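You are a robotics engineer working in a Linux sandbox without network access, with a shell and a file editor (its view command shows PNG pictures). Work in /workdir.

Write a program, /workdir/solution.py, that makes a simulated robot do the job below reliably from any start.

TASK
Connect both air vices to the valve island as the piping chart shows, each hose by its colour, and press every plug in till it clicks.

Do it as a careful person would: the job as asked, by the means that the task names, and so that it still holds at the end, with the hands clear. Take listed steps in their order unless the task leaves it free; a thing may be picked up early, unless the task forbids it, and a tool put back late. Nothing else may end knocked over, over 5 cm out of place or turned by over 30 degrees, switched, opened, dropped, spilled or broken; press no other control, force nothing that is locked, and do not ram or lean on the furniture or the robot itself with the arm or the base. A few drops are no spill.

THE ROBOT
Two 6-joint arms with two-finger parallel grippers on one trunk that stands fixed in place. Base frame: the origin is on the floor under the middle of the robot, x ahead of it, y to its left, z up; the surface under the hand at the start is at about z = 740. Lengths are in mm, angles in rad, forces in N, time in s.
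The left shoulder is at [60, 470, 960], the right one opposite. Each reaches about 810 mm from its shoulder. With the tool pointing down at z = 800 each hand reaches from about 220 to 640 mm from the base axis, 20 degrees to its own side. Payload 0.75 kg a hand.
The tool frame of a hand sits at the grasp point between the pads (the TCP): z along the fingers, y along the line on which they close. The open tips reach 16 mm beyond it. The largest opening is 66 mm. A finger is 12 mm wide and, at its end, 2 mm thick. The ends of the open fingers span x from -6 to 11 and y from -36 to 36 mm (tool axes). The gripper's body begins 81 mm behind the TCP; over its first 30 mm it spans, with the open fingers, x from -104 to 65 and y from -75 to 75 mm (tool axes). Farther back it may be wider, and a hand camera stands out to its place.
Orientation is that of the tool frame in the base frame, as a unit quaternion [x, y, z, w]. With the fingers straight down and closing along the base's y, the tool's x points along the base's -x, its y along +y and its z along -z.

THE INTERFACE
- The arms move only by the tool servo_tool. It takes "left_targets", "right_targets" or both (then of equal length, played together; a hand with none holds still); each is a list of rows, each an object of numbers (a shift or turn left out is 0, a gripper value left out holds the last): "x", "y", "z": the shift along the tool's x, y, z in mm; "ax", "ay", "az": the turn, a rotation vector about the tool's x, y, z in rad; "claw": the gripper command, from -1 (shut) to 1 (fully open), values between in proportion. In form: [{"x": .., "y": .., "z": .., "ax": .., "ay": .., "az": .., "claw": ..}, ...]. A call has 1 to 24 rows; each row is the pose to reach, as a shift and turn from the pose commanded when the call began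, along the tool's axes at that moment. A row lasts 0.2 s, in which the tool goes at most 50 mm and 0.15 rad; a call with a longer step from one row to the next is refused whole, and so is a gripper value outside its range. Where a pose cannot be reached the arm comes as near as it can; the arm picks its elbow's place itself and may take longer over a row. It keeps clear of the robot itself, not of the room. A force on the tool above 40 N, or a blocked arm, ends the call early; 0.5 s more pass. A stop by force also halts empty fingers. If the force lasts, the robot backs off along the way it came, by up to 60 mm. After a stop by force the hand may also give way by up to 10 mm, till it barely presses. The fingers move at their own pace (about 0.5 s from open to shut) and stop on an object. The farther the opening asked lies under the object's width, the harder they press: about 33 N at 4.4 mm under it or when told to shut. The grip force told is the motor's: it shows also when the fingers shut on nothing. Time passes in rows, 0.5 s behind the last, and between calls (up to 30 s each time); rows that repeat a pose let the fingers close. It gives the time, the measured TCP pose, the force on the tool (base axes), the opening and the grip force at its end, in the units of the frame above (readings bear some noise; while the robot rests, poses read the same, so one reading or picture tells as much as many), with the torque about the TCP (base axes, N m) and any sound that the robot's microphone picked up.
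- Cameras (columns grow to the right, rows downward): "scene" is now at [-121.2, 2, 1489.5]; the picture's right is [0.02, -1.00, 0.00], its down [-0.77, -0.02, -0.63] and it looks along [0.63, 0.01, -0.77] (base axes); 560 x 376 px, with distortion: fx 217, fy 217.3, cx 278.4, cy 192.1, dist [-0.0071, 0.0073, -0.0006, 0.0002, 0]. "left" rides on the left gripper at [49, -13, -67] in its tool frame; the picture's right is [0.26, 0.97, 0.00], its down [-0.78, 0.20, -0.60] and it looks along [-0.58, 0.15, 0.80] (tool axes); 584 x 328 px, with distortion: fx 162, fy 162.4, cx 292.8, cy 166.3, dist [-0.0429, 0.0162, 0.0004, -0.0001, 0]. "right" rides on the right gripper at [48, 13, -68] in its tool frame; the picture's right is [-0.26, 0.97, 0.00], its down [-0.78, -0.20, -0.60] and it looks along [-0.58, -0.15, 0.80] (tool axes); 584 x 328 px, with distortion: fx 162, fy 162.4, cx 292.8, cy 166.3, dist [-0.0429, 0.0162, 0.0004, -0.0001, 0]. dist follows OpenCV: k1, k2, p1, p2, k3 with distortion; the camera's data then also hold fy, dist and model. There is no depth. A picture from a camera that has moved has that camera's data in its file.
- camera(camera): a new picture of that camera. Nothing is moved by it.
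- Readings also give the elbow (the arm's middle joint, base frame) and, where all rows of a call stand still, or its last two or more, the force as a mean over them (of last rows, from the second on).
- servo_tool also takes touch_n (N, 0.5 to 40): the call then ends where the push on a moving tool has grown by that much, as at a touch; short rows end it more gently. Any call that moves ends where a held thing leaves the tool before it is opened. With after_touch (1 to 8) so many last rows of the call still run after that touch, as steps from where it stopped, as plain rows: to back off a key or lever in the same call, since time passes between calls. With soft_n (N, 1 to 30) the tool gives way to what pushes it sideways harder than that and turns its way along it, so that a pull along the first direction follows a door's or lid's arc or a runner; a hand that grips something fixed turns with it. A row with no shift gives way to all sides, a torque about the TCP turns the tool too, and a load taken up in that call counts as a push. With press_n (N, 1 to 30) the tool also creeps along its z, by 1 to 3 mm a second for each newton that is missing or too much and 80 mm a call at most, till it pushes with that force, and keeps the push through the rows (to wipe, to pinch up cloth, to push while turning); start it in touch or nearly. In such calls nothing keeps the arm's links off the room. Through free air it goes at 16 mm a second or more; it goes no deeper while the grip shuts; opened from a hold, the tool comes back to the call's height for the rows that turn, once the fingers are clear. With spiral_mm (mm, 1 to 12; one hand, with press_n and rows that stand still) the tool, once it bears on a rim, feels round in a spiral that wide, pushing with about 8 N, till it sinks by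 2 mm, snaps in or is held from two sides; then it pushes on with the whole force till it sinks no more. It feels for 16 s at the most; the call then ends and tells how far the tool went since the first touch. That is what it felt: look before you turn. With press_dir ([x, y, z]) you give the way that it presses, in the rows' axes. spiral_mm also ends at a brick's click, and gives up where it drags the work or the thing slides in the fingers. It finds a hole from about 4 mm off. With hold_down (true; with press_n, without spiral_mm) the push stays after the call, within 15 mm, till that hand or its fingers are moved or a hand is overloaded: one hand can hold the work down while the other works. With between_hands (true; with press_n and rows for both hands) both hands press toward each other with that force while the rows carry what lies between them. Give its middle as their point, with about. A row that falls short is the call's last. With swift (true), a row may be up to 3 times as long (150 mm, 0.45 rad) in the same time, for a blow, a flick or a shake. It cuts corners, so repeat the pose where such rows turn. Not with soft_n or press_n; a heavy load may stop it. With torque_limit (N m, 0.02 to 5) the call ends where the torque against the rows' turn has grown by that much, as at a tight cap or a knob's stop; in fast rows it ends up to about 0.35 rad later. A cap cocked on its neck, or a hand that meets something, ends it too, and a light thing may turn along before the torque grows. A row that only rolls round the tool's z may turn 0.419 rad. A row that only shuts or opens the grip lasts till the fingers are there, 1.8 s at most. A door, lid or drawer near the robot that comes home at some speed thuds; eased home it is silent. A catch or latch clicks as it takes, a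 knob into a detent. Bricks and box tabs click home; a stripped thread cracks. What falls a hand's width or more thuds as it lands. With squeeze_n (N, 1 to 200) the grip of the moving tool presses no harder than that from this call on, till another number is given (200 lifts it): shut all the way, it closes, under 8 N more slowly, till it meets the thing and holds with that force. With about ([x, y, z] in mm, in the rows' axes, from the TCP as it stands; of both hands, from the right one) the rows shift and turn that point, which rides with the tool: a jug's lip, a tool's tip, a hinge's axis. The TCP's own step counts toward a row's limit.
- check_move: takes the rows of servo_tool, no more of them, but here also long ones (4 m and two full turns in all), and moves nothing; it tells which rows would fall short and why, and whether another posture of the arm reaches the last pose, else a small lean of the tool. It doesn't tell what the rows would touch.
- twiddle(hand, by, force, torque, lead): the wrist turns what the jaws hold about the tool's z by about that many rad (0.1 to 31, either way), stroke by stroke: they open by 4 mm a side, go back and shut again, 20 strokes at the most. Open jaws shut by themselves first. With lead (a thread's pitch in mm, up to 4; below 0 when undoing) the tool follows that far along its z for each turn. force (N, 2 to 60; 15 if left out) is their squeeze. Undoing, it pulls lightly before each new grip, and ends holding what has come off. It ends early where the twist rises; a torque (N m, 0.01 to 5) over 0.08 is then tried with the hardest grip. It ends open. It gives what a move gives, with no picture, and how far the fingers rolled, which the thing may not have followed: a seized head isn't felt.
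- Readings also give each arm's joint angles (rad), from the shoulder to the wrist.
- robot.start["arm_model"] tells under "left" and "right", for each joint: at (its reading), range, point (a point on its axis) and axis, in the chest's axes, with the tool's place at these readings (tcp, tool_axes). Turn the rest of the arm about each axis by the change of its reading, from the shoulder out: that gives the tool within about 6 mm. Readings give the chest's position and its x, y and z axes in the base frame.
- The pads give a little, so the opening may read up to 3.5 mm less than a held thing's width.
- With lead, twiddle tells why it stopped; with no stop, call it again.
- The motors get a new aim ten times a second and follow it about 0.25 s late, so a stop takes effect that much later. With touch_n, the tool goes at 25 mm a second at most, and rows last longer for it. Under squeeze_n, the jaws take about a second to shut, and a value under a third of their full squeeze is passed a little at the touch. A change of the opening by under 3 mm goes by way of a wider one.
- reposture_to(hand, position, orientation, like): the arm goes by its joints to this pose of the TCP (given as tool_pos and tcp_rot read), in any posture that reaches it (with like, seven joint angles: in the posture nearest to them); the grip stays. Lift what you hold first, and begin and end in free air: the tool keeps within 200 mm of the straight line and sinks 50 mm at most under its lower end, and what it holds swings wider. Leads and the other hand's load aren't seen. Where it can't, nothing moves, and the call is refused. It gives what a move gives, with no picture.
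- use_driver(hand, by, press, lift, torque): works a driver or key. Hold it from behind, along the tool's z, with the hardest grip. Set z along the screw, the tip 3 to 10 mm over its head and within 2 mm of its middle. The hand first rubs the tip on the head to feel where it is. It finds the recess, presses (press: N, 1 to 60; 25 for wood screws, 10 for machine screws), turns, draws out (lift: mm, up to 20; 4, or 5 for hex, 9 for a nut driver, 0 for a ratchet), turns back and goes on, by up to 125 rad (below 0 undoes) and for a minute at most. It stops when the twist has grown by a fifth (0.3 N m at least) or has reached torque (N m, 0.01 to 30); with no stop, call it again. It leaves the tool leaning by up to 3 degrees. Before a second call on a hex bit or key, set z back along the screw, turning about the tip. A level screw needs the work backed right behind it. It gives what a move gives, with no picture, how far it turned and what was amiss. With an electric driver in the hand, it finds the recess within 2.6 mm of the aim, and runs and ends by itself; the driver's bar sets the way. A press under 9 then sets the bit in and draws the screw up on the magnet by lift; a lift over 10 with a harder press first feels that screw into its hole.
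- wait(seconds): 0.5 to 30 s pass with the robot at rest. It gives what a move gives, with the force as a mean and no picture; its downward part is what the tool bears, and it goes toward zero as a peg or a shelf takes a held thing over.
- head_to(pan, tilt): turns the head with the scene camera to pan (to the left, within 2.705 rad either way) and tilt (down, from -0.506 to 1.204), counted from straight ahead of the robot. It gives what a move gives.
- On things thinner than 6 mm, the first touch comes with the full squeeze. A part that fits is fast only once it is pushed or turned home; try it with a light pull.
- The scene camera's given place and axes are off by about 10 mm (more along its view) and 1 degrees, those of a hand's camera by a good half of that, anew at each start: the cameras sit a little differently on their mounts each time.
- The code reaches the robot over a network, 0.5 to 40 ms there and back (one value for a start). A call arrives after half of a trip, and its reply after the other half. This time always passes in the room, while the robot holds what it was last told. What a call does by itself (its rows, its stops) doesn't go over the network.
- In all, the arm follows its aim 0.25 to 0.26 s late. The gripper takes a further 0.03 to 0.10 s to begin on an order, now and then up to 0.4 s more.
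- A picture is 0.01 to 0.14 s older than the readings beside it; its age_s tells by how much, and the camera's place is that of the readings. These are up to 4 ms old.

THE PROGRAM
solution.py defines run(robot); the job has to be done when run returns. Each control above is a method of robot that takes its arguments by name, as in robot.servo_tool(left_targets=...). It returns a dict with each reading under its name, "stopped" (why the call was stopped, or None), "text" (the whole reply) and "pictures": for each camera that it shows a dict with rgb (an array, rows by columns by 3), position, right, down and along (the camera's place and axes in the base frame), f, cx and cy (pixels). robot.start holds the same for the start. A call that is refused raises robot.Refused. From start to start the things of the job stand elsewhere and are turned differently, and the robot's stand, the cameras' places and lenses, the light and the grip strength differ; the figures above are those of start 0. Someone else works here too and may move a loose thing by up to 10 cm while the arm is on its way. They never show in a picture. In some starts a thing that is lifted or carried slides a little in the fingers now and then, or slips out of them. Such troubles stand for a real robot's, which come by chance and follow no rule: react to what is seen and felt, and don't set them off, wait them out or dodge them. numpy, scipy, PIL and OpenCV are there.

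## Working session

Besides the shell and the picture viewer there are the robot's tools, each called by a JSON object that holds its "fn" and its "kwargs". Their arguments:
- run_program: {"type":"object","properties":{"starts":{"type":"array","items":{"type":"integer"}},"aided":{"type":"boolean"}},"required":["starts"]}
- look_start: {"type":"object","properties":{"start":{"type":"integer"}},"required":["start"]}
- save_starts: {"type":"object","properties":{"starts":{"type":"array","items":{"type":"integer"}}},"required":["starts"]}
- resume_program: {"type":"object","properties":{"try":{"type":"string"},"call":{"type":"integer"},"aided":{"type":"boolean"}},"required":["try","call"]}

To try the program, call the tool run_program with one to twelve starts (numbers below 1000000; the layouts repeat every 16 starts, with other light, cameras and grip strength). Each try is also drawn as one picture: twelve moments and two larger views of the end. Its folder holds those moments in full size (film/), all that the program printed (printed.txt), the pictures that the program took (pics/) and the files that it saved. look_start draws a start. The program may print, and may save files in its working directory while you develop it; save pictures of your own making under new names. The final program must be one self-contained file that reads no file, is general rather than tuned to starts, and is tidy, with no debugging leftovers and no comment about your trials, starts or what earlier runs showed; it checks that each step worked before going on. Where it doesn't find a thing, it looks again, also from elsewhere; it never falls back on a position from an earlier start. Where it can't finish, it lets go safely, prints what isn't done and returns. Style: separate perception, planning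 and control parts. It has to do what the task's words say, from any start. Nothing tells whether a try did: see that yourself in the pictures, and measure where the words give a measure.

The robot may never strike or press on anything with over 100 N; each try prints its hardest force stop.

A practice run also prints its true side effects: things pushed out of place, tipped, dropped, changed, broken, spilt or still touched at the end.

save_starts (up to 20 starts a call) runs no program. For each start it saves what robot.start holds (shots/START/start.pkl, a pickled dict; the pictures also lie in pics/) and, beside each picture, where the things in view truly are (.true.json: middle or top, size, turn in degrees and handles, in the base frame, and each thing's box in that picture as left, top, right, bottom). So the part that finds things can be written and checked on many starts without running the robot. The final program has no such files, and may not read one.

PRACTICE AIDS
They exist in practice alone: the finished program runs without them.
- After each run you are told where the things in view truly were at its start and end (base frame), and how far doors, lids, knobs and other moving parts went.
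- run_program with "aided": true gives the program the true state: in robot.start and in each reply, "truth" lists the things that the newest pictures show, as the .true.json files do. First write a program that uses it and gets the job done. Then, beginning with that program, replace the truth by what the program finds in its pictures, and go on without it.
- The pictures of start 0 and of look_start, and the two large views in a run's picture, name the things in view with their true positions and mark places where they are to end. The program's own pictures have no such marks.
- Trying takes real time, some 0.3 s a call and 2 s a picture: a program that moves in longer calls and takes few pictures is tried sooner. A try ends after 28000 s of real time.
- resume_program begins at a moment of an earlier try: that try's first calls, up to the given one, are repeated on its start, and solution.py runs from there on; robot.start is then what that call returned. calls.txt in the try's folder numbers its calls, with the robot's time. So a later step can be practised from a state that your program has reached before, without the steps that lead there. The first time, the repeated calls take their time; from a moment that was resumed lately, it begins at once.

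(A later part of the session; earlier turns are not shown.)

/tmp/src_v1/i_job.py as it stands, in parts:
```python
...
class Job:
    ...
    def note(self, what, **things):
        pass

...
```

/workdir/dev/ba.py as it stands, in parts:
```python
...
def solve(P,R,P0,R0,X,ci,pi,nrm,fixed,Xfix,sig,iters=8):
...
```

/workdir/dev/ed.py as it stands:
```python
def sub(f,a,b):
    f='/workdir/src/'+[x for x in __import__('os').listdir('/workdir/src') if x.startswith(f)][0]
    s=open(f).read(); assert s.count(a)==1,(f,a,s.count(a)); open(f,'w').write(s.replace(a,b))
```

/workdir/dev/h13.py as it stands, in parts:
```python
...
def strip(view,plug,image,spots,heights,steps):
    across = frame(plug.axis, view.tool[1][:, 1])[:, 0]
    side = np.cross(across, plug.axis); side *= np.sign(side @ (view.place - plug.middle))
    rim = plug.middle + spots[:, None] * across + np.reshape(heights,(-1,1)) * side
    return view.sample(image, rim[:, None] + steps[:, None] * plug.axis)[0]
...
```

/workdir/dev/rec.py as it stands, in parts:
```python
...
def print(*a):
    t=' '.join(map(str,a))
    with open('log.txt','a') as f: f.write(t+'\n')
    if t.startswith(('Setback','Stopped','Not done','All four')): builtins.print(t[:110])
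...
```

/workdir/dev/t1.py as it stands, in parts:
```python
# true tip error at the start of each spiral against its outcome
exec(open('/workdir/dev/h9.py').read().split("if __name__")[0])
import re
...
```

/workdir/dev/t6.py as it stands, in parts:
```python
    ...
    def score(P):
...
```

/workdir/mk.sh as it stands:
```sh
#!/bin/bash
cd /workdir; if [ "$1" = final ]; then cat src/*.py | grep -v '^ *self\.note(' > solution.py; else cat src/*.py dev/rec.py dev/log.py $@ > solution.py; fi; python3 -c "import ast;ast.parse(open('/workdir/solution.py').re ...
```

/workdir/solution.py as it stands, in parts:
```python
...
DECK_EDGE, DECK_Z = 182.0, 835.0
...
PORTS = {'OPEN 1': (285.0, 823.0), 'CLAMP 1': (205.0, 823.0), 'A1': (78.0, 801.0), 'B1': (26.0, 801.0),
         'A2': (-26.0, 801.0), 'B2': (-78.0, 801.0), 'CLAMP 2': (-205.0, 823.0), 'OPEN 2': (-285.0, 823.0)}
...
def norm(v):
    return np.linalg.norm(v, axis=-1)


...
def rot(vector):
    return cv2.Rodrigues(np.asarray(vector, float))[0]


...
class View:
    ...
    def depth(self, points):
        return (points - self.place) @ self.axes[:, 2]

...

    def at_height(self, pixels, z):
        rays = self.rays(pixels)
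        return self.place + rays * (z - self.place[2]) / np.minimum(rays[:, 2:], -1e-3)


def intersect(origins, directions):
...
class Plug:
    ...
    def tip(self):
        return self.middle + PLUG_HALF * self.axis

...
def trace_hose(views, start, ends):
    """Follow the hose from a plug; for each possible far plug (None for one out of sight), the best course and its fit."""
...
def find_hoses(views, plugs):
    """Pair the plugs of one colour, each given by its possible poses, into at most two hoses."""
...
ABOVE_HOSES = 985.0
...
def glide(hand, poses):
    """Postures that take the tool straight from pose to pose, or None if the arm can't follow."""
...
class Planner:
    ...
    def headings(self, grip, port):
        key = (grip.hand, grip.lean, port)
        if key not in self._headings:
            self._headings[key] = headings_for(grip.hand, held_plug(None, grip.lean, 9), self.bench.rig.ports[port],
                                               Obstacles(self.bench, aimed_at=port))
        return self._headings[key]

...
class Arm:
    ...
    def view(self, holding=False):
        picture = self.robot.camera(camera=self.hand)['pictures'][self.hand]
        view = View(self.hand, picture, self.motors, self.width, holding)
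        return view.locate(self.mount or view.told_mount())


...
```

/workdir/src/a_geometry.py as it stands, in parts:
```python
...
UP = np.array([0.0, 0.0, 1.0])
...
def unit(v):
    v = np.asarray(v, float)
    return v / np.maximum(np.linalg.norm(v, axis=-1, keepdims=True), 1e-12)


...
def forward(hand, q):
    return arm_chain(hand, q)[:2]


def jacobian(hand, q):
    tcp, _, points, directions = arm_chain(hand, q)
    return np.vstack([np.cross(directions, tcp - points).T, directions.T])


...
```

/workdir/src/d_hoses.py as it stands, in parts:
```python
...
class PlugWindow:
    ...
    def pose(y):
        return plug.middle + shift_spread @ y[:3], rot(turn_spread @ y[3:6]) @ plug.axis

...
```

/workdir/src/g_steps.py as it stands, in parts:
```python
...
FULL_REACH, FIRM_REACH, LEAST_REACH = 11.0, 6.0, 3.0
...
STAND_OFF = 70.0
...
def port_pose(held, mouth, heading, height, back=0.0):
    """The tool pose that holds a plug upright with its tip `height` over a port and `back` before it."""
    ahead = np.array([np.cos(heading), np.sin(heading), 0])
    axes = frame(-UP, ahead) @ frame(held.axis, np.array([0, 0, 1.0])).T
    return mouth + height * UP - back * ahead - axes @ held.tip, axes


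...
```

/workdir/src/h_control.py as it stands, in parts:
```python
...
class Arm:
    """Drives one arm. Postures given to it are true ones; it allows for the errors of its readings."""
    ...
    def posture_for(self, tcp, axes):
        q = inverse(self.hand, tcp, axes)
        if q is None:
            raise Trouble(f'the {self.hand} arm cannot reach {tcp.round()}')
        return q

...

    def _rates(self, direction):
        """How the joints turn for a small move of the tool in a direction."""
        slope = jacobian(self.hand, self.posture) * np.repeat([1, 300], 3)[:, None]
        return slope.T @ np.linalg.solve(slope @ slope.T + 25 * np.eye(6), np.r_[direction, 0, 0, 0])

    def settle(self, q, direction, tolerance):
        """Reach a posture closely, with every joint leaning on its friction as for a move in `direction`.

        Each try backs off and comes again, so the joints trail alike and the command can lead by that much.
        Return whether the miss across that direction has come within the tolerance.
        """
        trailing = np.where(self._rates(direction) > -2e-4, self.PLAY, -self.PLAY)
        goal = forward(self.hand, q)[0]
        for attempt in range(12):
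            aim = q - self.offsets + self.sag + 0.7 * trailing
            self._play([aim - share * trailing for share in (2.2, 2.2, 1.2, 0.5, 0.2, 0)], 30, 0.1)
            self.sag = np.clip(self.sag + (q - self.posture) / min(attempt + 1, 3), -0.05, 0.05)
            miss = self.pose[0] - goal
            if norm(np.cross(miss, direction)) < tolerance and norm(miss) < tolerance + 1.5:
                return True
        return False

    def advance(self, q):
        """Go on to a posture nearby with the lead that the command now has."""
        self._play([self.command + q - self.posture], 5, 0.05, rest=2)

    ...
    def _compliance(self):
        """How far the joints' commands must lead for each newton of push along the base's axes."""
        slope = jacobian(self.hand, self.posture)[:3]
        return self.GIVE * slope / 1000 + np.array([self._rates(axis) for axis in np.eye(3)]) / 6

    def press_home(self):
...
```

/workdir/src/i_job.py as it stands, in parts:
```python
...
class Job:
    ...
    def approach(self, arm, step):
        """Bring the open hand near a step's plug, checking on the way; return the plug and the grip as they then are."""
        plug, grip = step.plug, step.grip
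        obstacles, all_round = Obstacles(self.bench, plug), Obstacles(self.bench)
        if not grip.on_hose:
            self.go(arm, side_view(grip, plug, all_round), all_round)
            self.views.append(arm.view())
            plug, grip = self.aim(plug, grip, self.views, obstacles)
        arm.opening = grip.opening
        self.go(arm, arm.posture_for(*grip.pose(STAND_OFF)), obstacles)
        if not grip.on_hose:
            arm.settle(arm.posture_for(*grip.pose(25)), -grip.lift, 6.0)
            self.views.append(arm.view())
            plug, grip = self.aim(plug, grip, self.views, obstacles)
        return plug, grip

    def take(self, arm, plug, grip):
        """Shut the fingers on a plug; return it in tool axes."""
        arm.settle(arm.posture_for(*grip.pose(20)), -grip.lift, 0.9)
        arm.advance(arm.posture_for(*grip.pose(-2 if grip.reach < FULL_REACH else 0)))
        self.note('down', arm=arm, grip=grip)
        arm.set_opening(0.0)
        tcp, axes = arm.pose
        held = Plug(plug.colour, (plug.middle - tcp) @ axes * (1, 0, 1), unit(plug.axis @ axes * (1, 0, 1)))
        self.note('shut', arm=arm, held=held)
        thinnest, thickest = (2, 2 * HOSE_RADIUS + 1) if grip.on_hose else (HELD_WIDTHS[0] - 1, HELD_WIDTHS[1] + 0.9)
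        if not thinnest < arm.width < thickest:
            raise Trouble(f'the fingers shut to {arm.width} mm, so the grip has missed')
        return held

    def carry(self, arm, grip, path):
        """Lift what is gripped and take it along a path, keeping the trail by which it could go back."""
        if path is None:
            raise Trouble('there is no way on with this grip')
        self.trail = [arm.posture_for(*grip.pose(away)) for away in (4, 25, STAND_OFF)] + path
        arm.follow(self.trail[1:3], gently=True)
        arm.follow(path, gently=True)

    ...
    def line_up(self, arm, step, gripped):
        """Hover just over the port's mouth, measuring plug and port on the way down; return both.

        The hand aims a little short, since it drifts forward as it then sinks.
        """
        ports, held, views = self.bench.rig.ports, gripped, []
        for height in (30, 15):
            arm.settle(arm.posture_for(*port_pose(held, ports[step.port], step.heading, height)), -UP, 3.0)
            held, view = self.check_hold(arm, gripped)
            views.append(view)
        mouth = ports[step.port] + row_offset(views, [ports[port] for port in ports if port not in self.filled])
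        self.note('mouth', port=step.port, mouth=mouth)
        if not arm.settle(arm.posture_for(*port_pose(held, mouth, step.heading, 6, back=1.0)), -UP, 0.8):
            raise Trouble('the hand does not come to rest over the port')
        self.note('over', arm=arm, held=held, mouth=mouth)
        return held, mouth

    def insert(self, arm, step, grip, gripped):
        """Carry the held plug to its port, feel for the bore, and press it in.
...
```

```bash
cd /workdir && cp -r src bak/src_024 && cat > /tmp/e.py <<'EOF'
exec(open('dev/ed.py').read())
sub('h', '''    def settle(self, q, direction, tolerance):
        """Reach a posture closely, with every joint leaning on its friction as for a move in `direction`.

        Each try backs off and comes again, so the joints trail alike and the command can lead by that much.
        Return whether the miss across that direction has come within the tolerance.
        """
        trailing = np.where(self._rates(direction) > -2e-4, self.PLAY, -self.PLAY)
        goal = forward(self.hand, q)[0]
''', '''    def settle(self, q, onward, tolerance):
        """Reach a posture closely, with every joint leaning on its friction as for going on to `onward`.

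        Each try backs off and comes again, so the joints trail alike and the command can lead by that much.
        Return whether the miss across the onward way has come within the tolerance.
        """
        trailing = np.where(onward - q > -0.001, self.PLAY, -self.PLAY)
        goal = forward(self.hand, q)[0]
        direction = unit(forward(self.hand, onward)[0] - goal)
''')
sub('h', '''    def _rates(self, direction):
        """How the joints turn for a small move of the tool in a direction."""
        slope = jacobian(self.hand, self.posture) * np.repeat([1, 300], 3)[:, None]
        return slope.T @ np.linalg.solve(slope @ slope.T + 25 * np.eye(6), np.r_[direction, 0, 0, 0])

''', '')
sub('h', '''        slope = jacobian(self.hand, self.posture)[:3]
        return self.GIVE * slope / 1000 + np.array([self._rates(axis) for axis in np.eye(3)]) / 6
''', '''        slope = jacobian(self.hand, self.posture) * np.repeat([1, 300], 3)[:, None]
        turns_per_mm = np.linalg.solve(slope @ slope.T + 25 * np.eye(6), slope)[:3]
        return self.GIVE * slope[:3] / 1000 + turns_per_mm / 6
''')
sub('i', '''            arm.settle(arm.posture_for(*grip.pose(25)), -grip.lift, 6.0)
''', '''            arm.settle(arm.posture_for(*grip.pose(25)), arm.posture_for(*grip.pose()), 6.0)
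''')
sub('i', '''        arm.settle(arm.posture_for(*grip.pose(20)), -grip.lift, 0.9)
        arm.advance(arm.posture_for(*grip.pose(-2 if grip.reach < FULL_REACH else 0)))
''', '''        goal = arm.posture_for(*grip.pose(-2 if grip.reach < FULL_REACH else 0))
        arm.settle(arm.posture_for(*grip.pose(20)), goal, 0.9)
        arm.advance(goal)
''')
sub('i', '''for away in (4, 25, STAND_OFF)] + path''', '''for away in (9, 25, STAND_OFF)] + path''')
sub('i', '''        ports, held, views = self.bench.rig.ports, gripped, []
        for height in (30, 15):
            arm.settle(arm.posture_for(*port_pose(held, ports[step.port], step.heading, height)), -UP, 3.0)
''', '''
        def hover(held, mouth, height, tolerance, back=0.0):
            here, lower = (arm.posture_for(*port_pose(held, mouth, step.heading, height - drop, back)) for drop in (0, 5))
            return arm.settle(here, lower, tolerance)

        ports, held, views = self.bench.rig.ports, gripped, []
        for height in (30, 15):
            hover(held, ports[step.port], height, 3.0)
''')
sub('i', '''        if not arm.settle(arm.posture_for(*port_pose(held, mouth, step.heading, 6, back=1.0)), -UP, 0.8):
''', '''        if not hover(held, mouth, 6, 0.8, back=1.0):
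''')
EOF
python3 /tmp/e.py && grep -n "_rates\|settle" src/*.py && ./mk.sh && python3 - <<'EOF'
import sys; sys.path.insert(0,'/workdir')
import numpy as np, importlib.util
def load(d):
    import glob
    ns={'__name__':'m'}
    import types; m=types.ModuleType('m'+d.replace('/','_')); sys.modules[m.__name__]=m
    exec(''.join(open(f).read() for f in sorted(glob.glob(d+'/*.py'))), m.__dict__); return m
a,b=load('/workdir/src'),load('/workdir/bak/src_024')
for m in (a,b):
    arm=m.Arm.__new__(m.Arm); arm.hand='left'; arm.motors=np.array([0.7,0.3,1.2,0.4,0.9,0.5]); arm.offsets=np.zeros(6)
    print(arm._compliance()*1000)
EOF
```

```text
src/h_control.py:95:    def settle(self, q, onward, tolerance):
src/i_job.py:109:            arm.settle(arm.posture_for(*grip.pose(25)), arm.posture_for(*grip.pose()), 6.0)
src/i_job.py:117:        arm.settle(arm.posture_for(*grip.pose(20)), goal, 0.9)
src/i_job.py:159:            return arm.settle(here, lower, tolerance)
2008 solution.py
[[-1.33939516e+00  1.15516487e+00 -1.11009610e+00 -1.22299113e+00
  -1.07207945e+00 -1.64118326e-01]
 [-1.34258752e+00 -9.72967379e-01  9.34835925e-01 -1.20930147e+00
   4.86544141e-01 -4.35307029e-01]
 [-8.31063744e-05 -3.18783272e+00 -2.51342906e+00  6.70172928e-01
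  -6.69041014e-01  2.87012905e-01]]
[[-1.33939516e+00  1.15516487e+00 -1.11009610e+00 -1.22299113e+00
  -1.07207945e+00 -1.64118326e-01]
 [-1.34258752e+00 -9.72967379e-01  9.34835925e-01 -1.20930147e+00
   4.86544141e-01 -4.35307029e-01]
 [-8.31063744e-05 -3.18783272e+00 -2.51342906e+00  6.70172928e-01
  -6.69041014e-01  2.87012905e-01]]
```

```bash
cd /workdir && ./mk.sh final && python3 - <<'EOF'
import ast,re,collections
s=open('/workdir/solution.py').read(); t=ast.parse(s)
names=collections.Counter(re.findall(r'[A-Za-z_]\w*',s))
defs=[]
for n in ast.walk(t):
    if isinstance(n,(ast.FunctionDef,ast.ClassDef)): defs.append(n.name)
    if isinstance(n,ast.Name) and isinstance(n.ctx,ast.Store): defs.append(n.id)
    if isinstance(n,ast.Attribute) and isinstance(n.ctx,ast.Store): defs.append(n.attr)
    if isinstance(n,ast.alias): defs.append(n.asname or n.name)
print('once:',sorted({d for d in defs if names[d]<2}))
# unused locals / args
for f in ast.walk(t):
    if isinstance(f,ast.FunctionDef):
        loads={n.id for n in ast.walk(f) if isinstance(n,ast.Name) and isinstance(n.ctx,ast.Load)}
        st={n.id for n in ast.walk(f) if isinstance(n,ast.Name) and isinstance(n.ctx,ast.Store)}|{a.arg for a in f.args.args}
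        u=st-loads-{'_','self'}
        if u: print(f.name,u)
attrs_store={n.attr for n in ast.walk(t) if isinstance(n,ast.Attribute) and isinstance(n.ctx,ast.Store)}
attrs_load={n.attr for n in ast.walk(t) if isinstance(n,ast.Attribute) and isinstance(n.ctx,ast.Load)}
print('attrs never read',attrs_store-attrs_load)
for i,l in enumerate(s.split('\n'),1):
    if len(l)>120: print(i,len(l),l.strip()[:140])
print([w for w in ('open(','pickle','truth','note(','start 0','trial','debug') if w in s])
EOF
grep -n "trial" solution.py
```

```text
1933 solution.py
once: ['at_height', 'run']
plug_grips {'hose'}
attrs never read set()
251 125 seen &= (flat[:, 0] - DECK_EDGE) * (self.place[2] - DECK_Z) > (DECK_Z - flat[:, 2]) * (DECK_EDGE - self.place[0])
490 121 total = sum(np.roll(scores[z], (round(along * np.sin(turn) / step), round(-along * np.cos(turn) / step)), (0, 1))
686 123 facing = [k for k, view in enumerate(views) if view.depth(plug.middle) > max(40, 0.4 * norm(plug.middle - view.place))]
782 122 places = [np.unravel_index(part.argmax(), part.shape) for part in (score, turned) if part.max() >= 0.75 * score.max()]
795 125 """The loose plugs of one colour below the height `top`, apart from the known ones; each a list of its possible poses."""
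798 122 thickness = [cv2.dilate(cv2.distanceTransform(blob, cv2.DIST_L2, 5), np.ones((5, 5)))[::2, ::2] / 2 for blob in blobs]
831 123 """Follow the hose from a plug; for each possible far plug (None for one out of sight), the best course and its fit."""
842 121 ahead = unit(headings[:, None] + turns[:, :1] * side[:, None] + turns[:, 1:] * np.cross(headings, side)[:, None])
883 126 fit, course, start = max((trace_hose(views, pose, [None])[0] + (pose,) for pose in poses), key=lambda trace: trace[0])
930 121 near = (port for port, mouth in rig.ports.items() if norm((plug.tip - mouth)[:2]) < 8 and plug.tip[2] < mouth[2] + 2)
946 125 bench.hoses += hoses + [hose for pair in pairs if len(pair) == 2 for hose in find_hoses(views, [pair[:1], pair[1:]])]
1115 131 paths = (glide(hand, [(tcp, axes), (np.r_[tcp[:2] - back * axes[:2, 2], max(tcp[2], ABOVE_HOSES)], rot(share * droop) @ axes)])
1181 122 """The way by which the open hand comes and the plug leaves; from an upright plug the hose rises, so not there."""
1546 123 self.clicked |= any('heard' in line and ('snap' in line or 'click' in line) for line in reply['text'].splitlines())
1752 121 """Bring the open hand near a step's plug, checking on the way; return the plug and the grip as they then are."""
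1808 122 here, lower = (arm.posture_for(*port_pose(held, mouth, step.heading, height - drop, back)) for drop in (0, 5))
['trial']
701:                trials = x[own] + np.vstack([np.zeros(9), 0.01 * np.eye(9)])
702:                fills = np.array([window.outline(*pose(y), slack[k] * y[6:], softness) for y in trials])
```

```bash
cd /workdir && cat > /tmp/e.py <<'EOF'
exec(open('dev/ed.py').read())
sub('b', '''
    def at_height(self, pixels, z):
        rays = self.rays(pixels)
        return self.place + rays * (z - self.place[2]) / np.minimum(rays[:, 2:], -1e-3)
''', '')
sub('b', '''            seen &= (flat[:, 0] - DECK_EDGE) * (self.place[2] - DECK_Z) > (DECK_Z - flat[:, 2]) * (DECK_EDGE - self.place[0])
''', '''            deck_slope = (self.place[2] - DECK_Z) / (DECK_EDGE - self.place[0])
            seen &= flat[:, 2] > DECK_Z - deck_slope * (flat[:, 0] - DECK_EDGE)
''')
sub('c', '''        total = sum(np.roll(scores[z], (round(along * np.sin(turn) / step), round(-along * np.cos(turn) / step)), (0, 1))
                    for along, z in PORTS.values())
''', '''        back = np.array([np.sin(turn), -np.cos(turn)]) / step
        total = sum(np.roll(scores[z], np.round(along * back).astype(int), (0, 1)) for along, z in PORTS.values())
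''')
sub('d', '''    facing = [k for k, view in enumerate(views) if view.depth(plug.middle) > max(40, 0.4 * norm(plug.middle - view.place))]
''', '''    facing = [k for k, view in enumerate(views)
              if view.depth(plug.middle) > max(40, 0.4 * norm(plug.middle - view.place))]
''')
sub('d', 'trials = x[own]', 'probes = x[own]')
sub('d', 'for y in trials]', 'for y in probes]')
sub('d', '''    places = [np.unravel_index(part.argmax(), part.shape) for part in (score, turned) if part.max() >= 0.75 * score.max()]
''', '''    places = [np.unravel_index(part.argmax(), part.shape) for part in (score, turned)
              if part.max() >= 0.75 * score.max()]
''')
sub('d', '''"""The loose plugs of one colour below the height `top`, apart from the known ones; each a list of its possible poses."""''',
 '''"""The loose plugs of one colour below the height `top`, but for the known ones; each a list of possible poses."""''')
sub('d', '''    thickness = [cv2.dilate(cv2.distanceTransform(blob, cv2.DIST_L2, 5), np.ones((5, 5)))[::2, ::2] / 2 for blob in blobs]
''', '''    thickness = [cv2.dilate(cv2.distanceTransform(blob, cv2.DIST_L2, 5), np.ones((5, 5)))[::2, ::2] / 2
                 for blob in blobs]
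''')
sub('d', '''"""Follow the hose from a plug; for each possible far plug (None for one out of sight), the best course and its fit."""''',
 '''"""Follow the hose from a plug; for each possible far plug (None for one out of sight), the best fit and course."""''')
sub('d', '''        ahead = unit(headings[:, None] + turns[:, :1] * side[:, None] + turns[:, 1:] * np.cross(headings, side)[:, None])
''', '''        ahead = unit(headings[:, None] + turns @ np.stack([side, np.cross(headings, side)], 1))
''')
sub('d', '''        fit, course, start = max((trace_hose(views, pose, [None])[0] + (pose,) for pose in poses), key=lambda trace: trace[0])
''', '''        traces = [trace_hose(views, pose, [None])[0] + (pose,) for pose in poses]
        fit, course, start = max(traces, key=lambda trace: trace[0])
''')
sub('d', '''    near = (port for port, mouth in rig.ports.items() if norm((plug.tip - mouth)[:2]) < 8 and plug.tip[2] < mouth[2] + 2)
''', '''    near = (port for port, mouth in rig.ports.items()
            if norm((plug.tip - mouth)[:2]) < 8 and plug.tip[2] < mouth[2] + 2)
''')
sub('d', '''        bench.hoses += hoses + [hose for pair in pairs if len(pair) == 2 for hose in find_hoses(views, [pair[:1], pair[1:]])]
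''', '''        connected = [hose for pair in pairs if len(pair) == 2 for hose in find_hoses(views, [pair[:1], pair[1:]])]
        bench.hoses += hoses + connected
''')
sub('f', '''    paths = (glide(hand, [(tcp, axes), (np.r_[tcp[:2] - back * axes[:2, 2], max(tcp[2], ABOVE_HOSES)], rot(share * droop) @ axes)])
             for share in (0, 0.4, 0.8) for back in (50, 0))
''', '''    tops = [np.r_[tcp[:2] - back * axes[:2, 2], max(tcp[2], ABOVE_HOSES)] for back in (50, 0)]
    paths = (glide(hand, [(tcp, axes), (top, rot(share * droop) @ axes)]) for share in (0, 0.4, 0.8) for top in tops)
''')
sub('g', '''"""The way by which the open hand comes and the plug leaves; from an upright plug the hose rises, so not there."""''',
 '''"""The way by which the open hand comes and the plug leaves; it slants where a hose rises from the plug."""''')
sub('h', '''        self.clicked |= any('heard' in line and ('snap' in line or 'click' in line) for line in reply['text'].splitlines())
''', '''        sounds = [line for line in reply['text'].splitlines() if 'heard' in line]
        self.clicked |= any('snap' in sound or 'click' in sound for sound in sounds)
''')
sub('i', '''"""Bring the open hand near a step's plug, checking on the way; return the plug and the grip as they then are."""''',
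 '''"""Bring the open hand near a step's plug, checking on the way; return the plug and grip as they then are."""''')
sub('i', '''            here, lower = (arm.posture_for(*port_pose(held, mouth, step.heading, height - drop, back)) for drop in (0, 5))
            return arm.settle(here, lower, tolerance)
''', '''            tcp, axes = port_pose(held, mouth, step.heading, height, back)
            return arm.settle(arm.posture_for(tcp, axes), arm.posture_for(tcp - 5 * UP, axes), tolerance)
''')
EOF
python3 /tmp/e.py && ./mk.sh final && awk 'length>120{print FILENAME": "FNR}' solution.py; ./mk.sh; cat dev/x4.py; grep -n at_height dev/*.py | head; ls runs/024_start39/*.pk
```

```text
1937 solution.py
2012 solution.py
exec(open('/workdir/dev/dv.py').read()); exec(src('a','b','c','d','e','f','g'))
d='/workdir/runs/'+sys.argv[1]
for n in map(int,sys.argv[2:]):
    t0=time.time(); S=state(d,n); vs=[rview(d,j,S) for j in range(n-S['nv'],n)]; filled={p for p in S['filled'] if shows_plug(vs,S["rig"],p,1.6)}; b=see_bench(vs,S['rig'],filled); t1=time.time()
    P=Planner(b,[]); print(n,b.is_clear(),S['filled']-filled)
    for h in b.hoses:
        print('   ',h.plugs[0].colour,round(h.fit,2),[(p.port or (p.middle.round(),p.axis,round(p.doubt,2),port_under(p,b.rig))) for p,o in (h.plugs,h.plugs[::-1])])
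    s=P.next_step(); print('  =>',s and (s.plug.middle.round(),s.port or s.place.middle.round(),round(s.cost,1),s.grip.hand,s.grip.on_hose,s.grip.tcp.round(),s.grip.side,s.grip.lift,round(np.degrees(s.grip.lean))),round(t1-t0,1),round(time.time()-t1,1))
runs/024_start39/state034.pk
runs/024_start39/state047.pk
runs/024_start39/state060.pk
runs/024_start39/state073.pk
runs/024_start39/state086.pk
runs/024_start39/state099.pk
runs/024_start39/state120.pk
runs/024_start39/state133.pk
runs/024_start39/state146.pk
runs/024_start39/state159.pk
```

```bash
cd /workdir && python3 dev/x4.py 024_start39 34 73 120 2>&1 | cut -c1-220; grep -E '\] step' runs/024_start39/log.txt | cut -c1-150; df -h /workdir | tail -1; du -sh runs
```

```text
34 True set()
    blue 0.72 [(array([317., 328., 748.]), array([-0.1,  1. , -0. ]), np.float64(0.01), None), (array([215., -67., 748.]), array([-0.6, -0.8, -0. ]), np.float64(0.02), None)]
    blue 0.66 [(array([358., -97., 748.]), array([-0.07, -1.  ,  0.  ]), np.float64(0.02), None), (array([383., 326., 748.]), array([0.05, 1.  , 0.  ]), np.float64(0.01), None)]
    yellow 0.71 [(array([236., 254., 748.]), array([-0.13,  0.99,  0.  ]), np.float64(0.01), None), (array([ 298., -164.,  748.]), array([ 0.05, -1.  , -0.  ]), np.float64(0.01), None)]
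    yellow 0.68 [(array([ 372., -295.,  748.]), array([-0.12, -0.99,  0.  ]), np.float64(0.01), None), (array([424., 126., 748.]), array([0.1, 1. , 0. ]), np.float64(0.02), None)]
  => (array([ 372., -295.,  748.]), 'OPEN 2', np.float64(2.6), 'right', False, array([ 373., -286.,  756.]), array([-0.01,  0.  ,  1.  ]), array([-0.01,  0.  ,  1.  ]), 35) 10.7 5.5
73 True set()
    blue 0.73 ['CLAMP 2', (array([412.,  80., 757.]), array([-0.3 ,  0.67, -0.68]), np.float64(0.0), None)]
    blue 0.7 [(array([215., -67., 748.]), array([-0.6, -0.8, -0. ]), np.float64(0.01), None), (array([317., 328., 748.]), array([-0.11,  0.99, -0.  ]), np.float64(0.01), None)]
    yellow 0.71 [(array([236., 254., 748.]), array([-0.13,  0.99, -0.  ]), np.float64(0.0), None), (array([ 298., -164.,  748.]), array([ 0.05, -1.  , -0.  ]), np.float64(0.01), None)]
    yellow 0.62 ['B2', 'OPEN 2']
  => (array([412.,  80., 757.]), 'A2', np.float64(2.8), 'left', False, array([412.,  76., 766.]), array([-0.51,  0.48,  0.71]), array([-0.26,  0.03,  0.97]), 35) 10.9 0.4
120 True set()
    blue 0.76 [(array([266.,  48., 756.]), array([-0.76, -0.16, -0.63]), np.float64(0.01), None), 'CLAMP 1']
    blue 0.77 ['A2', 'CLAMP 2']
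    yellow 0.7 [(array([236., 254., 748.]), array([-0.15,  0.99,  0.  ]), np.float64(0.0), None), (array([ 298., -164.,  748.]), array([ 0.05, -1.  ,  0.  ]), np.float64(0.01), None)]
    yellow 0.72 ['OPEN 2', 'B2']
  => (array([266.,  48., 756.]), 'A1', np.float64(3.2), 'left', False, array([269.,  48., 765.]), array([-0.6 , -0.21,  0.77]), array([-0.13, -0.1 ,  0.99]), 35) 26.1 0.6
[73 p33 t94] step yellow [ 372. -295.  748.] -> OPEN 2 right lean 35 side [-0.01  0.    1.  ] w 34.0 reach 7.9 heading 55 cost 2.6
[120 p46 t185] step yellow [433. -36. 757.] -> B2 right lean 35 side [-0.71  0.16  0.68] w 34.0 reach 11.0 heading 0 cost 2.3
[167 p59 t269] step blue [358. -97. 748.] -> CLAMP 2 right lean 25 side [-0.01  0.    1.  ] w 34.0 reach 7.9 heading 5 cost 3.0
[216 p72 t364] step blue [412.  80. 757.] -> A2 left lean 35 side [-0.51  0.48  0.71] w 34.0 reach 11.0 heading 0 cost 2.8
[267 p85 t449] step blue [318. 328. 748.] -> CLAMP 1 left lean 35 side [-0.01 -0.    1.  ] w 34.0 reach 7.9 heading -60 cost 2.7
[313 p98 t530] step blue [273.  50. 756.] -> A1 left lean 35 side [-0.71  0.02  0.71] w 34.0 reach 11.0 heading 0 cost 4.1
[387 p119 t646] step blue [266.  48. 756.] -> A1 right lean 35 side [-0.6  -0.21  0.77] w 34.0 reach 11.0 heading 25 cost 5.2
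[439 p132 t746] step yellow [ 298. -164.  748.] -> B1 left lean 35 side [-0.01 -0.    1.  ] w 34.0 reach 7.9 heading 0 cost 3.5
[489 p145 t845] step yellow [286. 244. 754.] -> OPEN 1 left lean 35 side [-0.64  0.14  0.76] w 34.0 reach 11.0 heading 10 cost 0.6
/dev/vda        252G  9.4G   72G  12% /
7.3G	runs
```

{"fn": "run_program", "kwargs": {"starts": [64,65,66,67,68,69,70,71,72,73,74,75], "aided": false}}

```text
start 64: the program ran to its end; ended at 805 s after 450 calls; force stops 0; side effects: none; picture: runs/025_start64/film.png
truly, at the start (base frame, mm): blue air hose middle [234.0, 114.0, 744.0]; blue hose plug middle [224.0, 327.0, 748.0], turned -145.0 degrees; blue hose plug middle [244.0, -98.0, 748.0], turned -124.0 degrees; yellow air hose middle [296.0, 41.0, 744.0]; yellow hose plug middle [313.0, 253.0, 748.0], turned 3.0 degrees; yellow hose plug middle [279.0, -171.0, 748.0], turned -163.0 degrees; blue air hose middle [343.0, 172.0, 744.0]; blue hose plug middle [304.0, 381.0, 748.0], turned -132.0 degrees; blue hose plug middle [382.0, -38.0, 748.0], turned -117.0 degrees; yellow air hose middle [418.0, -52.0, 744.0]; yellow hose plug middle [424.0, 161.0, 748.0], turned -150.0 degrees; yellow hose plug middle [412.0, -265.0, 748.0], turned -150.0 degrees; piping chart middle [730.0, 90.0, 873.0], turned -98.0 degrees
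truly, at the end (base frame, mm): blue air hose middle [513.0, -51.0, 931.0]; blue hose plug middle [510.0, 34.0, 813.0], turned 88.0 degrees; blue hose plug middle [510.0, -145.0, 835.0], turned 169.0 degrees; yellow air hose middle [509.0, 208.0, 918.0]; yellow hose plug middle [510.0, 345.0, 835.0], turned -46.0 degrees; yellow hose plug middle [509.0, 86.0, 813.0], turned 154.0 degrees; blue air hose middle [515.0, 188.0, 935.0]; blue hose plug middle [510.0, 265.0, 835.0], turned -58.0 degrees; blue hose plug middle [509.0, 138.0, 813.0], turned -149.0 degrees; yellow air hose middle [516.0, -118.0, 928.0]; yellow hose plug middle [510.0, -18.0, 813.0], turned 29.0 degrees; yellow hose plug middle [510.0, -225.0, 835.0], turned -173.0 degrees
All four hoses are connected.

start 65: the program ran to its end; ended at 896 s after 475 calls; force stops 0; side effects: none; picture: runs/025_start65/film.png
truly, at the start (base frame, mm): blue air hose middle [285.0, 138.0, 744.0]; blue hose plug middle [309.0, 349.0, 748.0], turned -155.0 degrees; blue hose plug middle [261.0, -74.0, 748.0], turned -133.0 degrees; yellow air hose middle [320.0, -74.0, 744.0]; yellow hose plug middle [296.0, 138.0, 748.0], turned 144.0 degrees; yellow hose plug middle [347.0, -285.0, 748.0], turned 146.0 degrees; blue air hose middle [345.0, 14.0, 746.0]; blue hose plug middle [368.0, 226.0, 748.0], turned 20.0 degrees; blue hose plug middle [299.0, -193.0, 749.0], turned -107.0 degrees; yellow air hose middle [404.0, -52.0, 744.0]; yellow hose plug middle [385.0, 160.0, 748.0], turned -145.0 degrees; yellow hose plug middle [423.0, -265.0, 748.0], turned -143.0 degrees
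truly, at the end (base frame, mm): blue air hose middle [514.0, 136.0, 934.0]; blue hose plug middle [510.0, 216.0, 835.0], turned -58.0 degrees; blue hose plug middle [510.0, 88.0, 813.0], turned 147.0 degrees; yellow air hose middle [510.0, -169.0, 929.0]; yellow hose plug middle [510.0, -68.0, 813.0], turned -28.0 degrees; yellow hose plug middle [510.0, -275.0, 835.0], turned -122.0 degrees; blue air hose middle [514.0, -101.0, 931.0]; blue hose plug middle [510.0, -16.0, 813.0], turned 90.0 degrees; blue hose plug middle [510.0, -195.0, 835.0], turned -179.0 degrees; yellow air hose middle [507.0, 158.0, 917.0]; yellow hose plug middle [509.0, 295.0, 835.0], turned -30.0 degrees; yellow hose plug middle [510.0, 36.0, 813.0], turned 148.0 degrees
All four hoses are connected.

start 66: the program ran to its end; ended at 826 s after 460 calls; force stops 0; side effects: none; picture: runs/025_start66/film.png
truly, at the start (base frame, mm): blue air hose middle [246.0, -37.0, 744.0]; blue hose plug middle [261.0, 175.0, 748.0], turned -152.0 degrees; blue hose plug middle [230.0, -250.0, 748.0], turned -130.0 degrees; yellow air hose middle [332.0, -3.0, 744.0]; yellow hose plug middle [321.0, 210.0, 748.0], turned 167.0 degrees; yellow hose plug middle [321.0, -214.0, 748.0], turned 42.0 degrees; blue air hose middle [334.0, 68.0, 748.0]; blue hose plug middle [350.0, 278.0, 748.0], turned 1.0 degrees; blue hose plug middle [272.0, -135.0, 749.0], turned 160.0 degrees; yellow air hose middle [401.0, 32.0, 744.0]; yellow hose plug middle [408.0, 245.0, 748.0], turned -151.0 degrees; yellow hose plug middle [395.0, -181.0, 748.0], turned -150.0 degrees; piping chart middle [714.0, -28.0, 873.0], turned -86.0 degrees
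truly, at the end (base frame, mm): blue air hose middle [504.0, 190.0, 934.0]; blue hose plug middle [510.0, 265.0, 835.0], turned 18.0 degrees; blue hose plug middle [509.0, 138.0, 813.0], turned 91.0 degrees; yellow air hose middle [506.0, -119.0, 929.0]; yellow hose plug middle [510.0, -18.0, 813.0], turned 27.0 degrees; yellow hose plug middle [510.0, -225.0, 835.0], turned -119.0 degrees; blue air hose middle [507.0, -47.0, 931.0]; blue hose plug middle [509.0, 34.0, 813.0], turned 160.0 degrees; blue hose plug middle [510.0, -145.0, 835.0], turned 65.0 degrees; yellow air hose middle [518.0, 208.0, 918.0]; yellow hose plug middle [510.0, 345.0, 835.0], turned -47.0 degrees; yellow hose plug middle [509.0, 86.0, 814.0], turned 176.0 degrees
All four hoses are connected.

start 67: the program ran to its end; ended at 866 s after 462 calls; force stops 0; side effects: none; picture: runs/025_start67/film.png
truly, at the start (base frame, mm): blue air hose middle [249.0, 70.0, 744.0]; blue hose plug middle [266.0, 282.0, 748.0], turned 164.0 degrees; blue hose plug middle [212.0, -139.0, 748.0], turned -7.0 degrees; yellow air hose middle [273.0, -1.0, 744.0]; yellow hose plug middle [310.0, 209.0, 748.0], turned 180.0 degrees; yellow hose plug middle [239.0, -212.0, 748.0], turned 175.0 degrees; blue air hose middle [423.0, 57.0, 745.0]; blue hose plug middle [427.0, 269.0, 748.0], turned 177.0 degrees; blue hose plug middle [379.0, -149.0, 749.0], turned -108.0 degrees; yellow air hose middle [391.0, 8.0, 744.0]; yellow hose plug middle [387.0, 220.0, 748.0], turned 87.0 degrees; yellow hose plug middle [400.0, -205.0, 748.0], turned 169.0 degrees
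truly, at the end (base frame, mm): blue air hose middle [501.0, 138.0, 934.0]; blue hose plug middle [510.0, 215.0, 835.0], turned -7.0 degrees; blue hose plug middle [509.0, 88.0, 814.0], turned 112.0 degrees; yellow air hose middle [515.0, 158.0, 918.0]; yellow hose plug middle [510.0, 295.0, 835.0], turned -57.0 degrees; yellow hose plug middle [509.0, 36.0, 813.0], turned 158.0 degrees; blue air hose middle [510.0, -103.0, 932.0]; blue hose plug middle [509.0, -16.0, 813.0], turned 31.0 degrees; blue hose plug middle [510.0, -195.0, 835.0], turned -177.0 degrees; yellow air hose middle [513.0, -169.0, 929.0]; yellow hose plug middle [509.0, -68.0, 813.0], turned -27.0 degrees; yellow hose plug middle [510.0, -275.0, 835.0], turned -123.0 degrees
All four hoses are connected.

start 68: the program ran to its end; ended at 839 s after 456 calls; force stops 0; side effects: none; picture: runs/025_start68/film.png
truly, at the start (base frame, mm): blue air hose middle [297.0, 192.0, 744.0]; blue hose plug middle [300.0, 405.0, 748.0], turned -153.0 degrees; blue hose plug middle [292.0, -21.0, 748.0], turned -131.0 degrees; yellow air hose middle [259.0, 105.0, 744.0]; yellow hose plug middle [274.0, 317.0, 748.0], turned 163.0 degrees; yellow hose plug middle [234.0, -107.0, 748.0], turned 165.0 degrees; blue air hose middle [334.0, 56.0, 744.0]; blue hose plug middle [360.0, 267.0, 748.0], turned -155.0 degrees; blue hose plug middle [307.0, -156.0, 748.0], turned -133.0 degrees; yellow air hose middle [414.0, 95.0, 744.0]; yellow hose plug middle [401.0, 307.0, 748.0], turned -145.0 degrees; yellow hose plug middle [427.0, -118.0, 748.0], turned -144.0 degrees; piping chart middle [712.0, 179.0, 873.0], turned -87.0 degrees
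truly, at the end (base frame, mm): blue air hose middle [508.0, 238.0, 934.0]; blue hose plug middle [510.0, 315.0, 835.0], turned -7.0 degrees; blue hose plug middle [510.0, 188.0, 813.0], turned 117.0 degrees; yellow air hose middle [512.0, -72.0, 928.0]; yellow hose plug middle [510.0, 32.0, 813.0], turned 2.0 degrees; yellow hose plug middle [510.0, -175.0, 835.0], turned 152.0 degrees; blue air hose middle [516.0, -3.0, 931.0]; blue hose plug middle [510.0, 84.0, 813.0], turned 63.0 degrees; blue hose plug middle [510.0, -95.0, 835.0], turned -174.0 degrees; yellow air hose middle [517.0, 258.0, 918.0]; yellow hose plug middle [510.0, 395.0, 835.0], turned -43.0 degrees; yellow hose plug middle [510.0, 136.0, 813.0], turned 163.0 degrees
All four hoses are connected.

start 69: the program ran to its end; ended at 894 s after 489 calls; force stops 0; side effects: none; picture: runs/025_start69/film.png
truly, at the start (base frame, mm): blue air hose middle [223.0, 19.0, 744.0]; blue hose plug middle [222.0, 232.0, 748.0], turned -148.0 degrees; blue hose plug middle [224.0, -194.0, 748.0], turned -126.0 degrees; yellow air hose middle [330.0, -56.0, 744.0]; yellow hose plug middle [316.0, 157.0, 748.0], turned -145.0 degrees; yellow hose plug middle [344.0, -268.0, 748.0], turned -144.0 degrees; blue air hose middle [357.0, 76.0, 744.0]; blue hose plug middle [342.0, 288.0, 748.0], turned -144.0 degrees; blue hose plug middle [372.0, -136.0, 748.0], turned -122.0 degrees; yellow air hose middle [414.0, 3.0, 744.0]; yellow hose plug middle [425.0, 216.0, 748.0], turned -152.0 degrees; yellow hose plug middle [403.0, -210.0, 748.0], turned -151.0 degrees; piping chart middle [713.0, -61.0, 873.0], turned -97.0 degrees
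truly, at the end (base frame, mm): blue air hose middle [513.0, -101.0, 931.0]; blue hose plug middle [510.0, -16.0, 813.0], turned 85.0 degrees; blue hose plug middle [510.0, -195.0, 835.0], turned 179.0 degrees; yellow air hose middle [508.0, 159.0, 918.0]; yellow hose plug middle [510.0, 295.0, 835.0], turned -52.0 degrees; yellow hose plug middle [509.0, 36.0, 813.0], turned -176.0 degrees; blue air hose middle [514.0, 140.0, 935.0]; blue hose plug middle [510.0, 215.0, 835.0], turned -64.0 degrees; blue hose plug middle [509.0, 88.0, 813.0], turned -150.0 degrees; yellow air hose middle [515.0, -167.0, 928.0]; yellow hose plug middle [510.0, -68.0, 813.0], turned 28.0 degrees; yellow hose plug middle [510.0, -275.0, 835.0], turned -125.0 degrees
All four hoses are connected.

start 70: the program ran to its end; ended at 843 s after 450 calls; force stops 0; side effects: none; picture: runs/025_start70/film.png
truly, at the start (base frame, mm): blue air hose middle [299.0, 170.0, 744.0]; blue hose plug middle [286.0, 382.0, 748.0], turned -145.0 degrees; blue hose plug middle [310.0, -43.0, 748.0], turned -123.0 degrees; yellow air hose middle [332.0, 47.0, 744.0]; yellow hose plug middle [346.0, 259.0, 748.0], turned -153.0 degrees; yellow hose plug middle [319.0, -166.0, 748.0], turned -152.0 degrees; blue air hose middle [451.0, 210.0, 748.0]; blue hose plug middle [465.0, 422.0, 748.0], turned -180.0 degrees; blue hose plug middle [422.0, -1.0, 748.0], turned -14.0 degrees; yellow air hose middle [417.0, 78.0, 744.0]; yellow hose plug middle [373.0, 287.0, 748.0], turned 177.0 degrees; yellow hose plug middle [445.0, -132.0, 748.0], turned 128.0 degrees
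truly, at the end (base frame, mm): blue air hose middle [560.0, -2.0, 931.0]; blue hose plug middle [559.0, 84.0, 813.0], turned 66.0 degrees; blue hose plug middle [560.0, -95.0, 835.0], turned -166.0 degrees; yellow air hose middle [556.0, 258.0, 918.0]; yellow hose plug middle [560.0, 395.0, 835.0], turned -42.0 degrees; yellow hose plug middle [559.0, 136.0, 813.0], turned 151.0 degrees; blue air hose middle [561.0, 242.0, 936.0]; blue hose plug middle [560.0, 315.0, 835.0], turned -118.0 degrees; blue hose plug middle [559.0, 188.0, 814.0], turned -136.0 degrees; yellow air hose middle [564.0, -67.0, 929.0]; yellow hose plug middle [560.0, 32.0, 813.0], turned -29.0 degrees; yellow hose plug middle [560.0, -175.0, 835.0], turned -123.0 degrees
All four hoses are connected.

start 71: the program ran to its end; ended at 798 s after 446 calls; force stops 0; side effects: none; picture: runs/025_start71/film.png
truly, at the start (base frame, mm): blue air hose middle [303.0, 119.0, 746.0]; blue hose plug middle [322.0, 328.0, 748.0], turned -175.0 degrees; blue hose plug middle [216.0, -69.0, 749.0], turned -127.0 degrees; yellow air hose middle [272.0, 44.0, 744.0]; yellow hose plug middle [239.0, 254.0, 748.0], turned -145.0 degrees; yellow hose plug middle [299.0, -167.0, 748.0], turned -130.0 degrees; blue air hose middle [374.0, 112.0, 744.0]; blue hose plug middle [388.0, 325.0, 748.0], turned -152.0 degrees; blue hose plug middle [361.0, -100.0, 748.0], turned -130.0 degrees; yellow air hose middle [401.0, -86.0, 744.0]; yellow hose plug middle [428.0, 125.0, 748.0], turned -156.0 degrees; yellow hose plug middle [373.0, -298.0, 748.0], turned -155.0 degrees
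truly, at the end (base frame, mm): blue air hose middle [516.0, 134.0, 934.0]; blue hose plug middle [510.0, 215.0, 835.0], turned -59.0 degrees; blue hose plug middle [511.0, 88.0, 814.0], turned 150.0 degrees; yellow air hose middle [510.0, 164.0, 917.0]; yellow hose plug middle [509.0, 295.0, 835.0], turned 97.0 degrees; yellow hose plug middle [510.0, 36.0, 813.0], turned 179.0 degrees; blue air hose middle [512.0, -103.0, 931.0]; blue hose plug middle [510.0, -16.0, 813.0], turned 26.0 degrees; blue hose plug middle [510.0, -195.0, 835.0], turned -164.0 degrees; yellow air hose middle [515.0, -167.0, 928.0]; yellow hose plug middle [510.0, -68.0, 813.0], turned 29.0 degrees; yellow hose plug middle [510.0, -275.0, 835.0], turned -123.0 degrees
All four hoses are connected.

start 72: the program ran to its end; ended at 866 s after 468 calls; force stops 0; side effects: none; picture: runs/025_start72/film.png
truly, at the start (base frame, mm): blue air hose middle [346.0, 218.0, 744.0]; blue hose plug middle [361.0, 431.0, 748.0], turned -152.0 degrees; blue hose plug middle [331.0, 6.0, 748.0], turned -130.0 degrees; yellow air hose middle [379.0, -59.0, 744.0]; yellow hose plug middle [376.0, 153.0, 748.0], turned -148.0 degrees; yellow hose plug middle [382.0, -273.0, 748.0], turned -147.0 degrees; blue air hose middle [462.0, 171.0, 744.0]; blue hose plug middle [442.0, 383.0, 748.0], turned 129.0 degrees; blue hose plug middle [481.0, -41.0, 748.0], turned -166.0 degrees; yellow air hose middle [441.0, -61.0, 744.0]; yellow hose plug middle [432.0, 152.0, 748.0], turned -174.0 degrees; yellow hose plug middle [437.0, -274.0, 748.0], turned 168.0 degrees
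truly, at the end (base frame, mm): blue air hose middle [563.0, -58.0, 931.0]; blue hose plug middle [560.0, 34.0, 813.0], turned -2.0 degrees; blue hose plug middle [560.0, -145.0, 835.0], turned 91.0 degrees; yellow air hose middle [561.0, -119.0, 929.0]; yellow hose plug middle [559.0, -18.0, 813.0], turned -9.0 degrees; yellow hose plug middle [560.0, -225.0, 835.0], turned -118.0 degrees; blue air hose middle [558.0, 189.0, 935.0]; blue hose plug middle [560.0, 265.0, 835.0], turned 8.0 degrees; blue hose plug middle [559.0, 138.0, 814.0], turned 147.0 degrees; yellow air hose middle [568.0, 208.0, 918.0]; yellow hose plug middle [560.0, 345.0, 835.0], turned -34.0 degrees; yellow hose plug middle [560.0, 86.0, 813.0], turned 177.0 degrees
All four hoses are connected.

start 73: the program ran to its end; ended at 970 s after 525 calls; force stops 0; side effects: none; picture: runs/025_start73/film.png
truly, at the start (base frame, mm): blue air hose middle [311.0, 130.0, 744.0]; blue hose plug middle [345.0, 340.0, 748.0], turned -158.0 degrees; blue hose plug middle [276.0, -80.0, 748.0], turned -136.0 degrees; yellow air hose middle [391.0, -140.0, 744.0]; yellow hose plug middle [362.0, 71.0, 748.0], turned -141.0 degrees; yellow hose plug middle [419.0, -351.0, 748.0], turned -140.0 degrees; blue air hose middle [432.0, 87.0, 744.0]; blue hose plug middle [445.0, 300.0, 748.0], turned 112.0 degrees; blue hose plug middle [424.0, -126.0, 748.0], turned 121.0 degrees; yellow air hose middle [454.0, -33.0, 744.0]; yellow hose plug middle [448.0, 180.0, 748.0], turned 150.0 degrees; yellow hose plug middle [456.0, -247.0, 748.0], turned 156.0 degrees; piping chart middle [757.0, -99.0, 873.0], turned -93.0 degrees
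truly, at the end (base frame, mm): blue air hose middle [560.0, -101.0, 931.0]; blue hose plug middle [559.0, -16.0, 813.0], turned 83.0 degrees; blue hose plug middle [560.0, -195.0, 835.0], turned -178.0 degrees; yellow air hose middle [564.0, -168.0, 928.0]; yellow hose plug middle [560.0, -68.0, 813.0], turned 25.0 degrees; yellow hose plug middle [560.0, -275.0, 835.0], turned -124.0 degrees; blue air hose middle [564.0, 139.0, 935.0]; blue hose plug middle [560.0, 215.0, 835.0], turned -63.0 degrees; blue hose plug middle [560.0, 88.0, 813.0], turned -149.0 degrees; yellow air hose middle [559.0, 160.0, 919.0]; yellow hose plug middle [560.0, 295.0, 835.0], turned -54.0 degrees; yellow hose plug middle [560.0, 36.0, 813.0], turned -142.0 degrees
Setback: the plug has not gone into the port.
All four hoses are connected.

start 74: the program ran to its end; ended at 834 s after 462 calls; force stops 0; side effects: none; picture: runs/025_start74/film.png
truly, at the start (base frame, mm): blue air hose middle [327.0, 118.0, 744.0]; blue hose plug middle [359.0, 328.0, 748.0], turned -156.0 degrees; blue hose plug middle [294.0, -93.0, 748.0], turned -136.0 degrees; yellow air hose middle [332.0, 20.0, 744.0]; yellow hose plug middle [365.0, 230.0, 748.0], turned 82.0 degrees; yellow hose plug middle [300.0, -191.0, 748.0], turned 160.0 degrees; blue air hose middle [415.0, 144.0, 744.0]; blue hose plug middle [459.0, 349.0, 748.0], turned -56.0 degrees; blue hose plug middle [414.0, -68.0, 748.0], turned -157.0 degrees; yellow air hose middle [424.0, 64.0, 747.0]; yellow hose plug middle [315.0, 246.0, 749.0], turned -53.0 degrees; yellow hose plug middle [493.0, -135.0, 748.0], turned 32.0 degrees
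truly, at the end (base frame, mm): blue air hose middle [561.0, -53.0, 931.0]; blue hose plug middle [559.0, 34.0, 813.0], turned 61.0 degrees; blue hose plug middle [560.0, -145.0, 835.0], turned -177.0 degrees; yellow air hose middle [564.0, -116.0, 929.0]; yellow hose plug middle [559.0, -18.0, 813.0], turned 4.0 degrees; yellow hose plug middle [560.0, -225.0, 835.0], turned -118.0 degrees; blue air hose middle [552.0, 191.0, 934.0]; blue hose plug middle [560.0, 265.0, 835.0], turned 8.0 degrees; blue hose plug middle [559.0, 138.0, 813.0], turned 91.0 degrees; yellow air hose middle [567.0, 210.0, 918.0]; yellow hose plug middle [560.0, 345.0, 835.0], turned -45.0 degrees; yellow hose plug middle [560.0, 86.0, 813.0], turned -153.0 degrees
All four hoses are connected.

start 75: the program ran to its end; ended at 896 s after 474 calls; force stops 0; side effects: none; picture: runs/025_start75/film.png
truly, at the start (base frame, mm): blue air hose middle [262.0, 28.0, 744.0]; blue hose plug middle [281.0, 240.0, 748.0], turned -154.0 degrees; blue hose plug middle [242.0, -184.0, 748.0], turned -132.0 degrees; yellow air hose middle [323.0, -186.0, 744.0]; yellow hose plug middle [331.0, 27.0, 748.0], turned -151.0 degrees; yellow hose plug middle [315.0, -399.0, 748.0], turned -150.0 degrees; blue air hose middle [390.0, -32.0, 744.0]; blue hose plug middle [390.0, 181.0, 748.0], turned -148.0 degrees; blue hose plug middle [388.0, -245.0, 748.0], turned -127.0 degrees; yellow air hose middle [419.0, -155.0, 744.0]; yellow hose plug middle [409.0, 57.0, 748.0], turned -146.0 degrees; yellow hose plug middle [428.0, -368.0, 748.0], turned -146.0 degrees; piping chart middle [729.0, -131.0, 873.0], turned -94.0 degrees
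truly, at the end (base frame, mm): blue air hose middle [504.0, 39.0, 934.0]; blue hose plug middle [510.0, 115.0, 835.0], turned -8.0 degrees; blue hose plug middle [509.0, -12.0, 813.0], turned 90.0 degrees; yellow air hose middle [511.0, -268.0, 929.0]; yellow hose plug middle [509.0, -168.0, 814.0], turned 31.0 degrees; yellow hose plug middle [510.0, -375.0, 835.0], turned -138.0 degrees; blue air hose middle [513.0, -202.0, 932.0]; blue hose plug middle [509.0, -116.0, 813.0], turned 0.0 degrees; blue hose plug middle [510.0, -295.0, 835.0], turned -126.0 degrees; yellow air hose middle [518.0, 60.0, 918.0]; yellow hose plug middle [510.0, 195.0, 835.0], turned -31.0 degrees; yellow hose plug middle [510.0, -64.0, 813.0], turned 162.0 degrees
All four hoses are connected.
```

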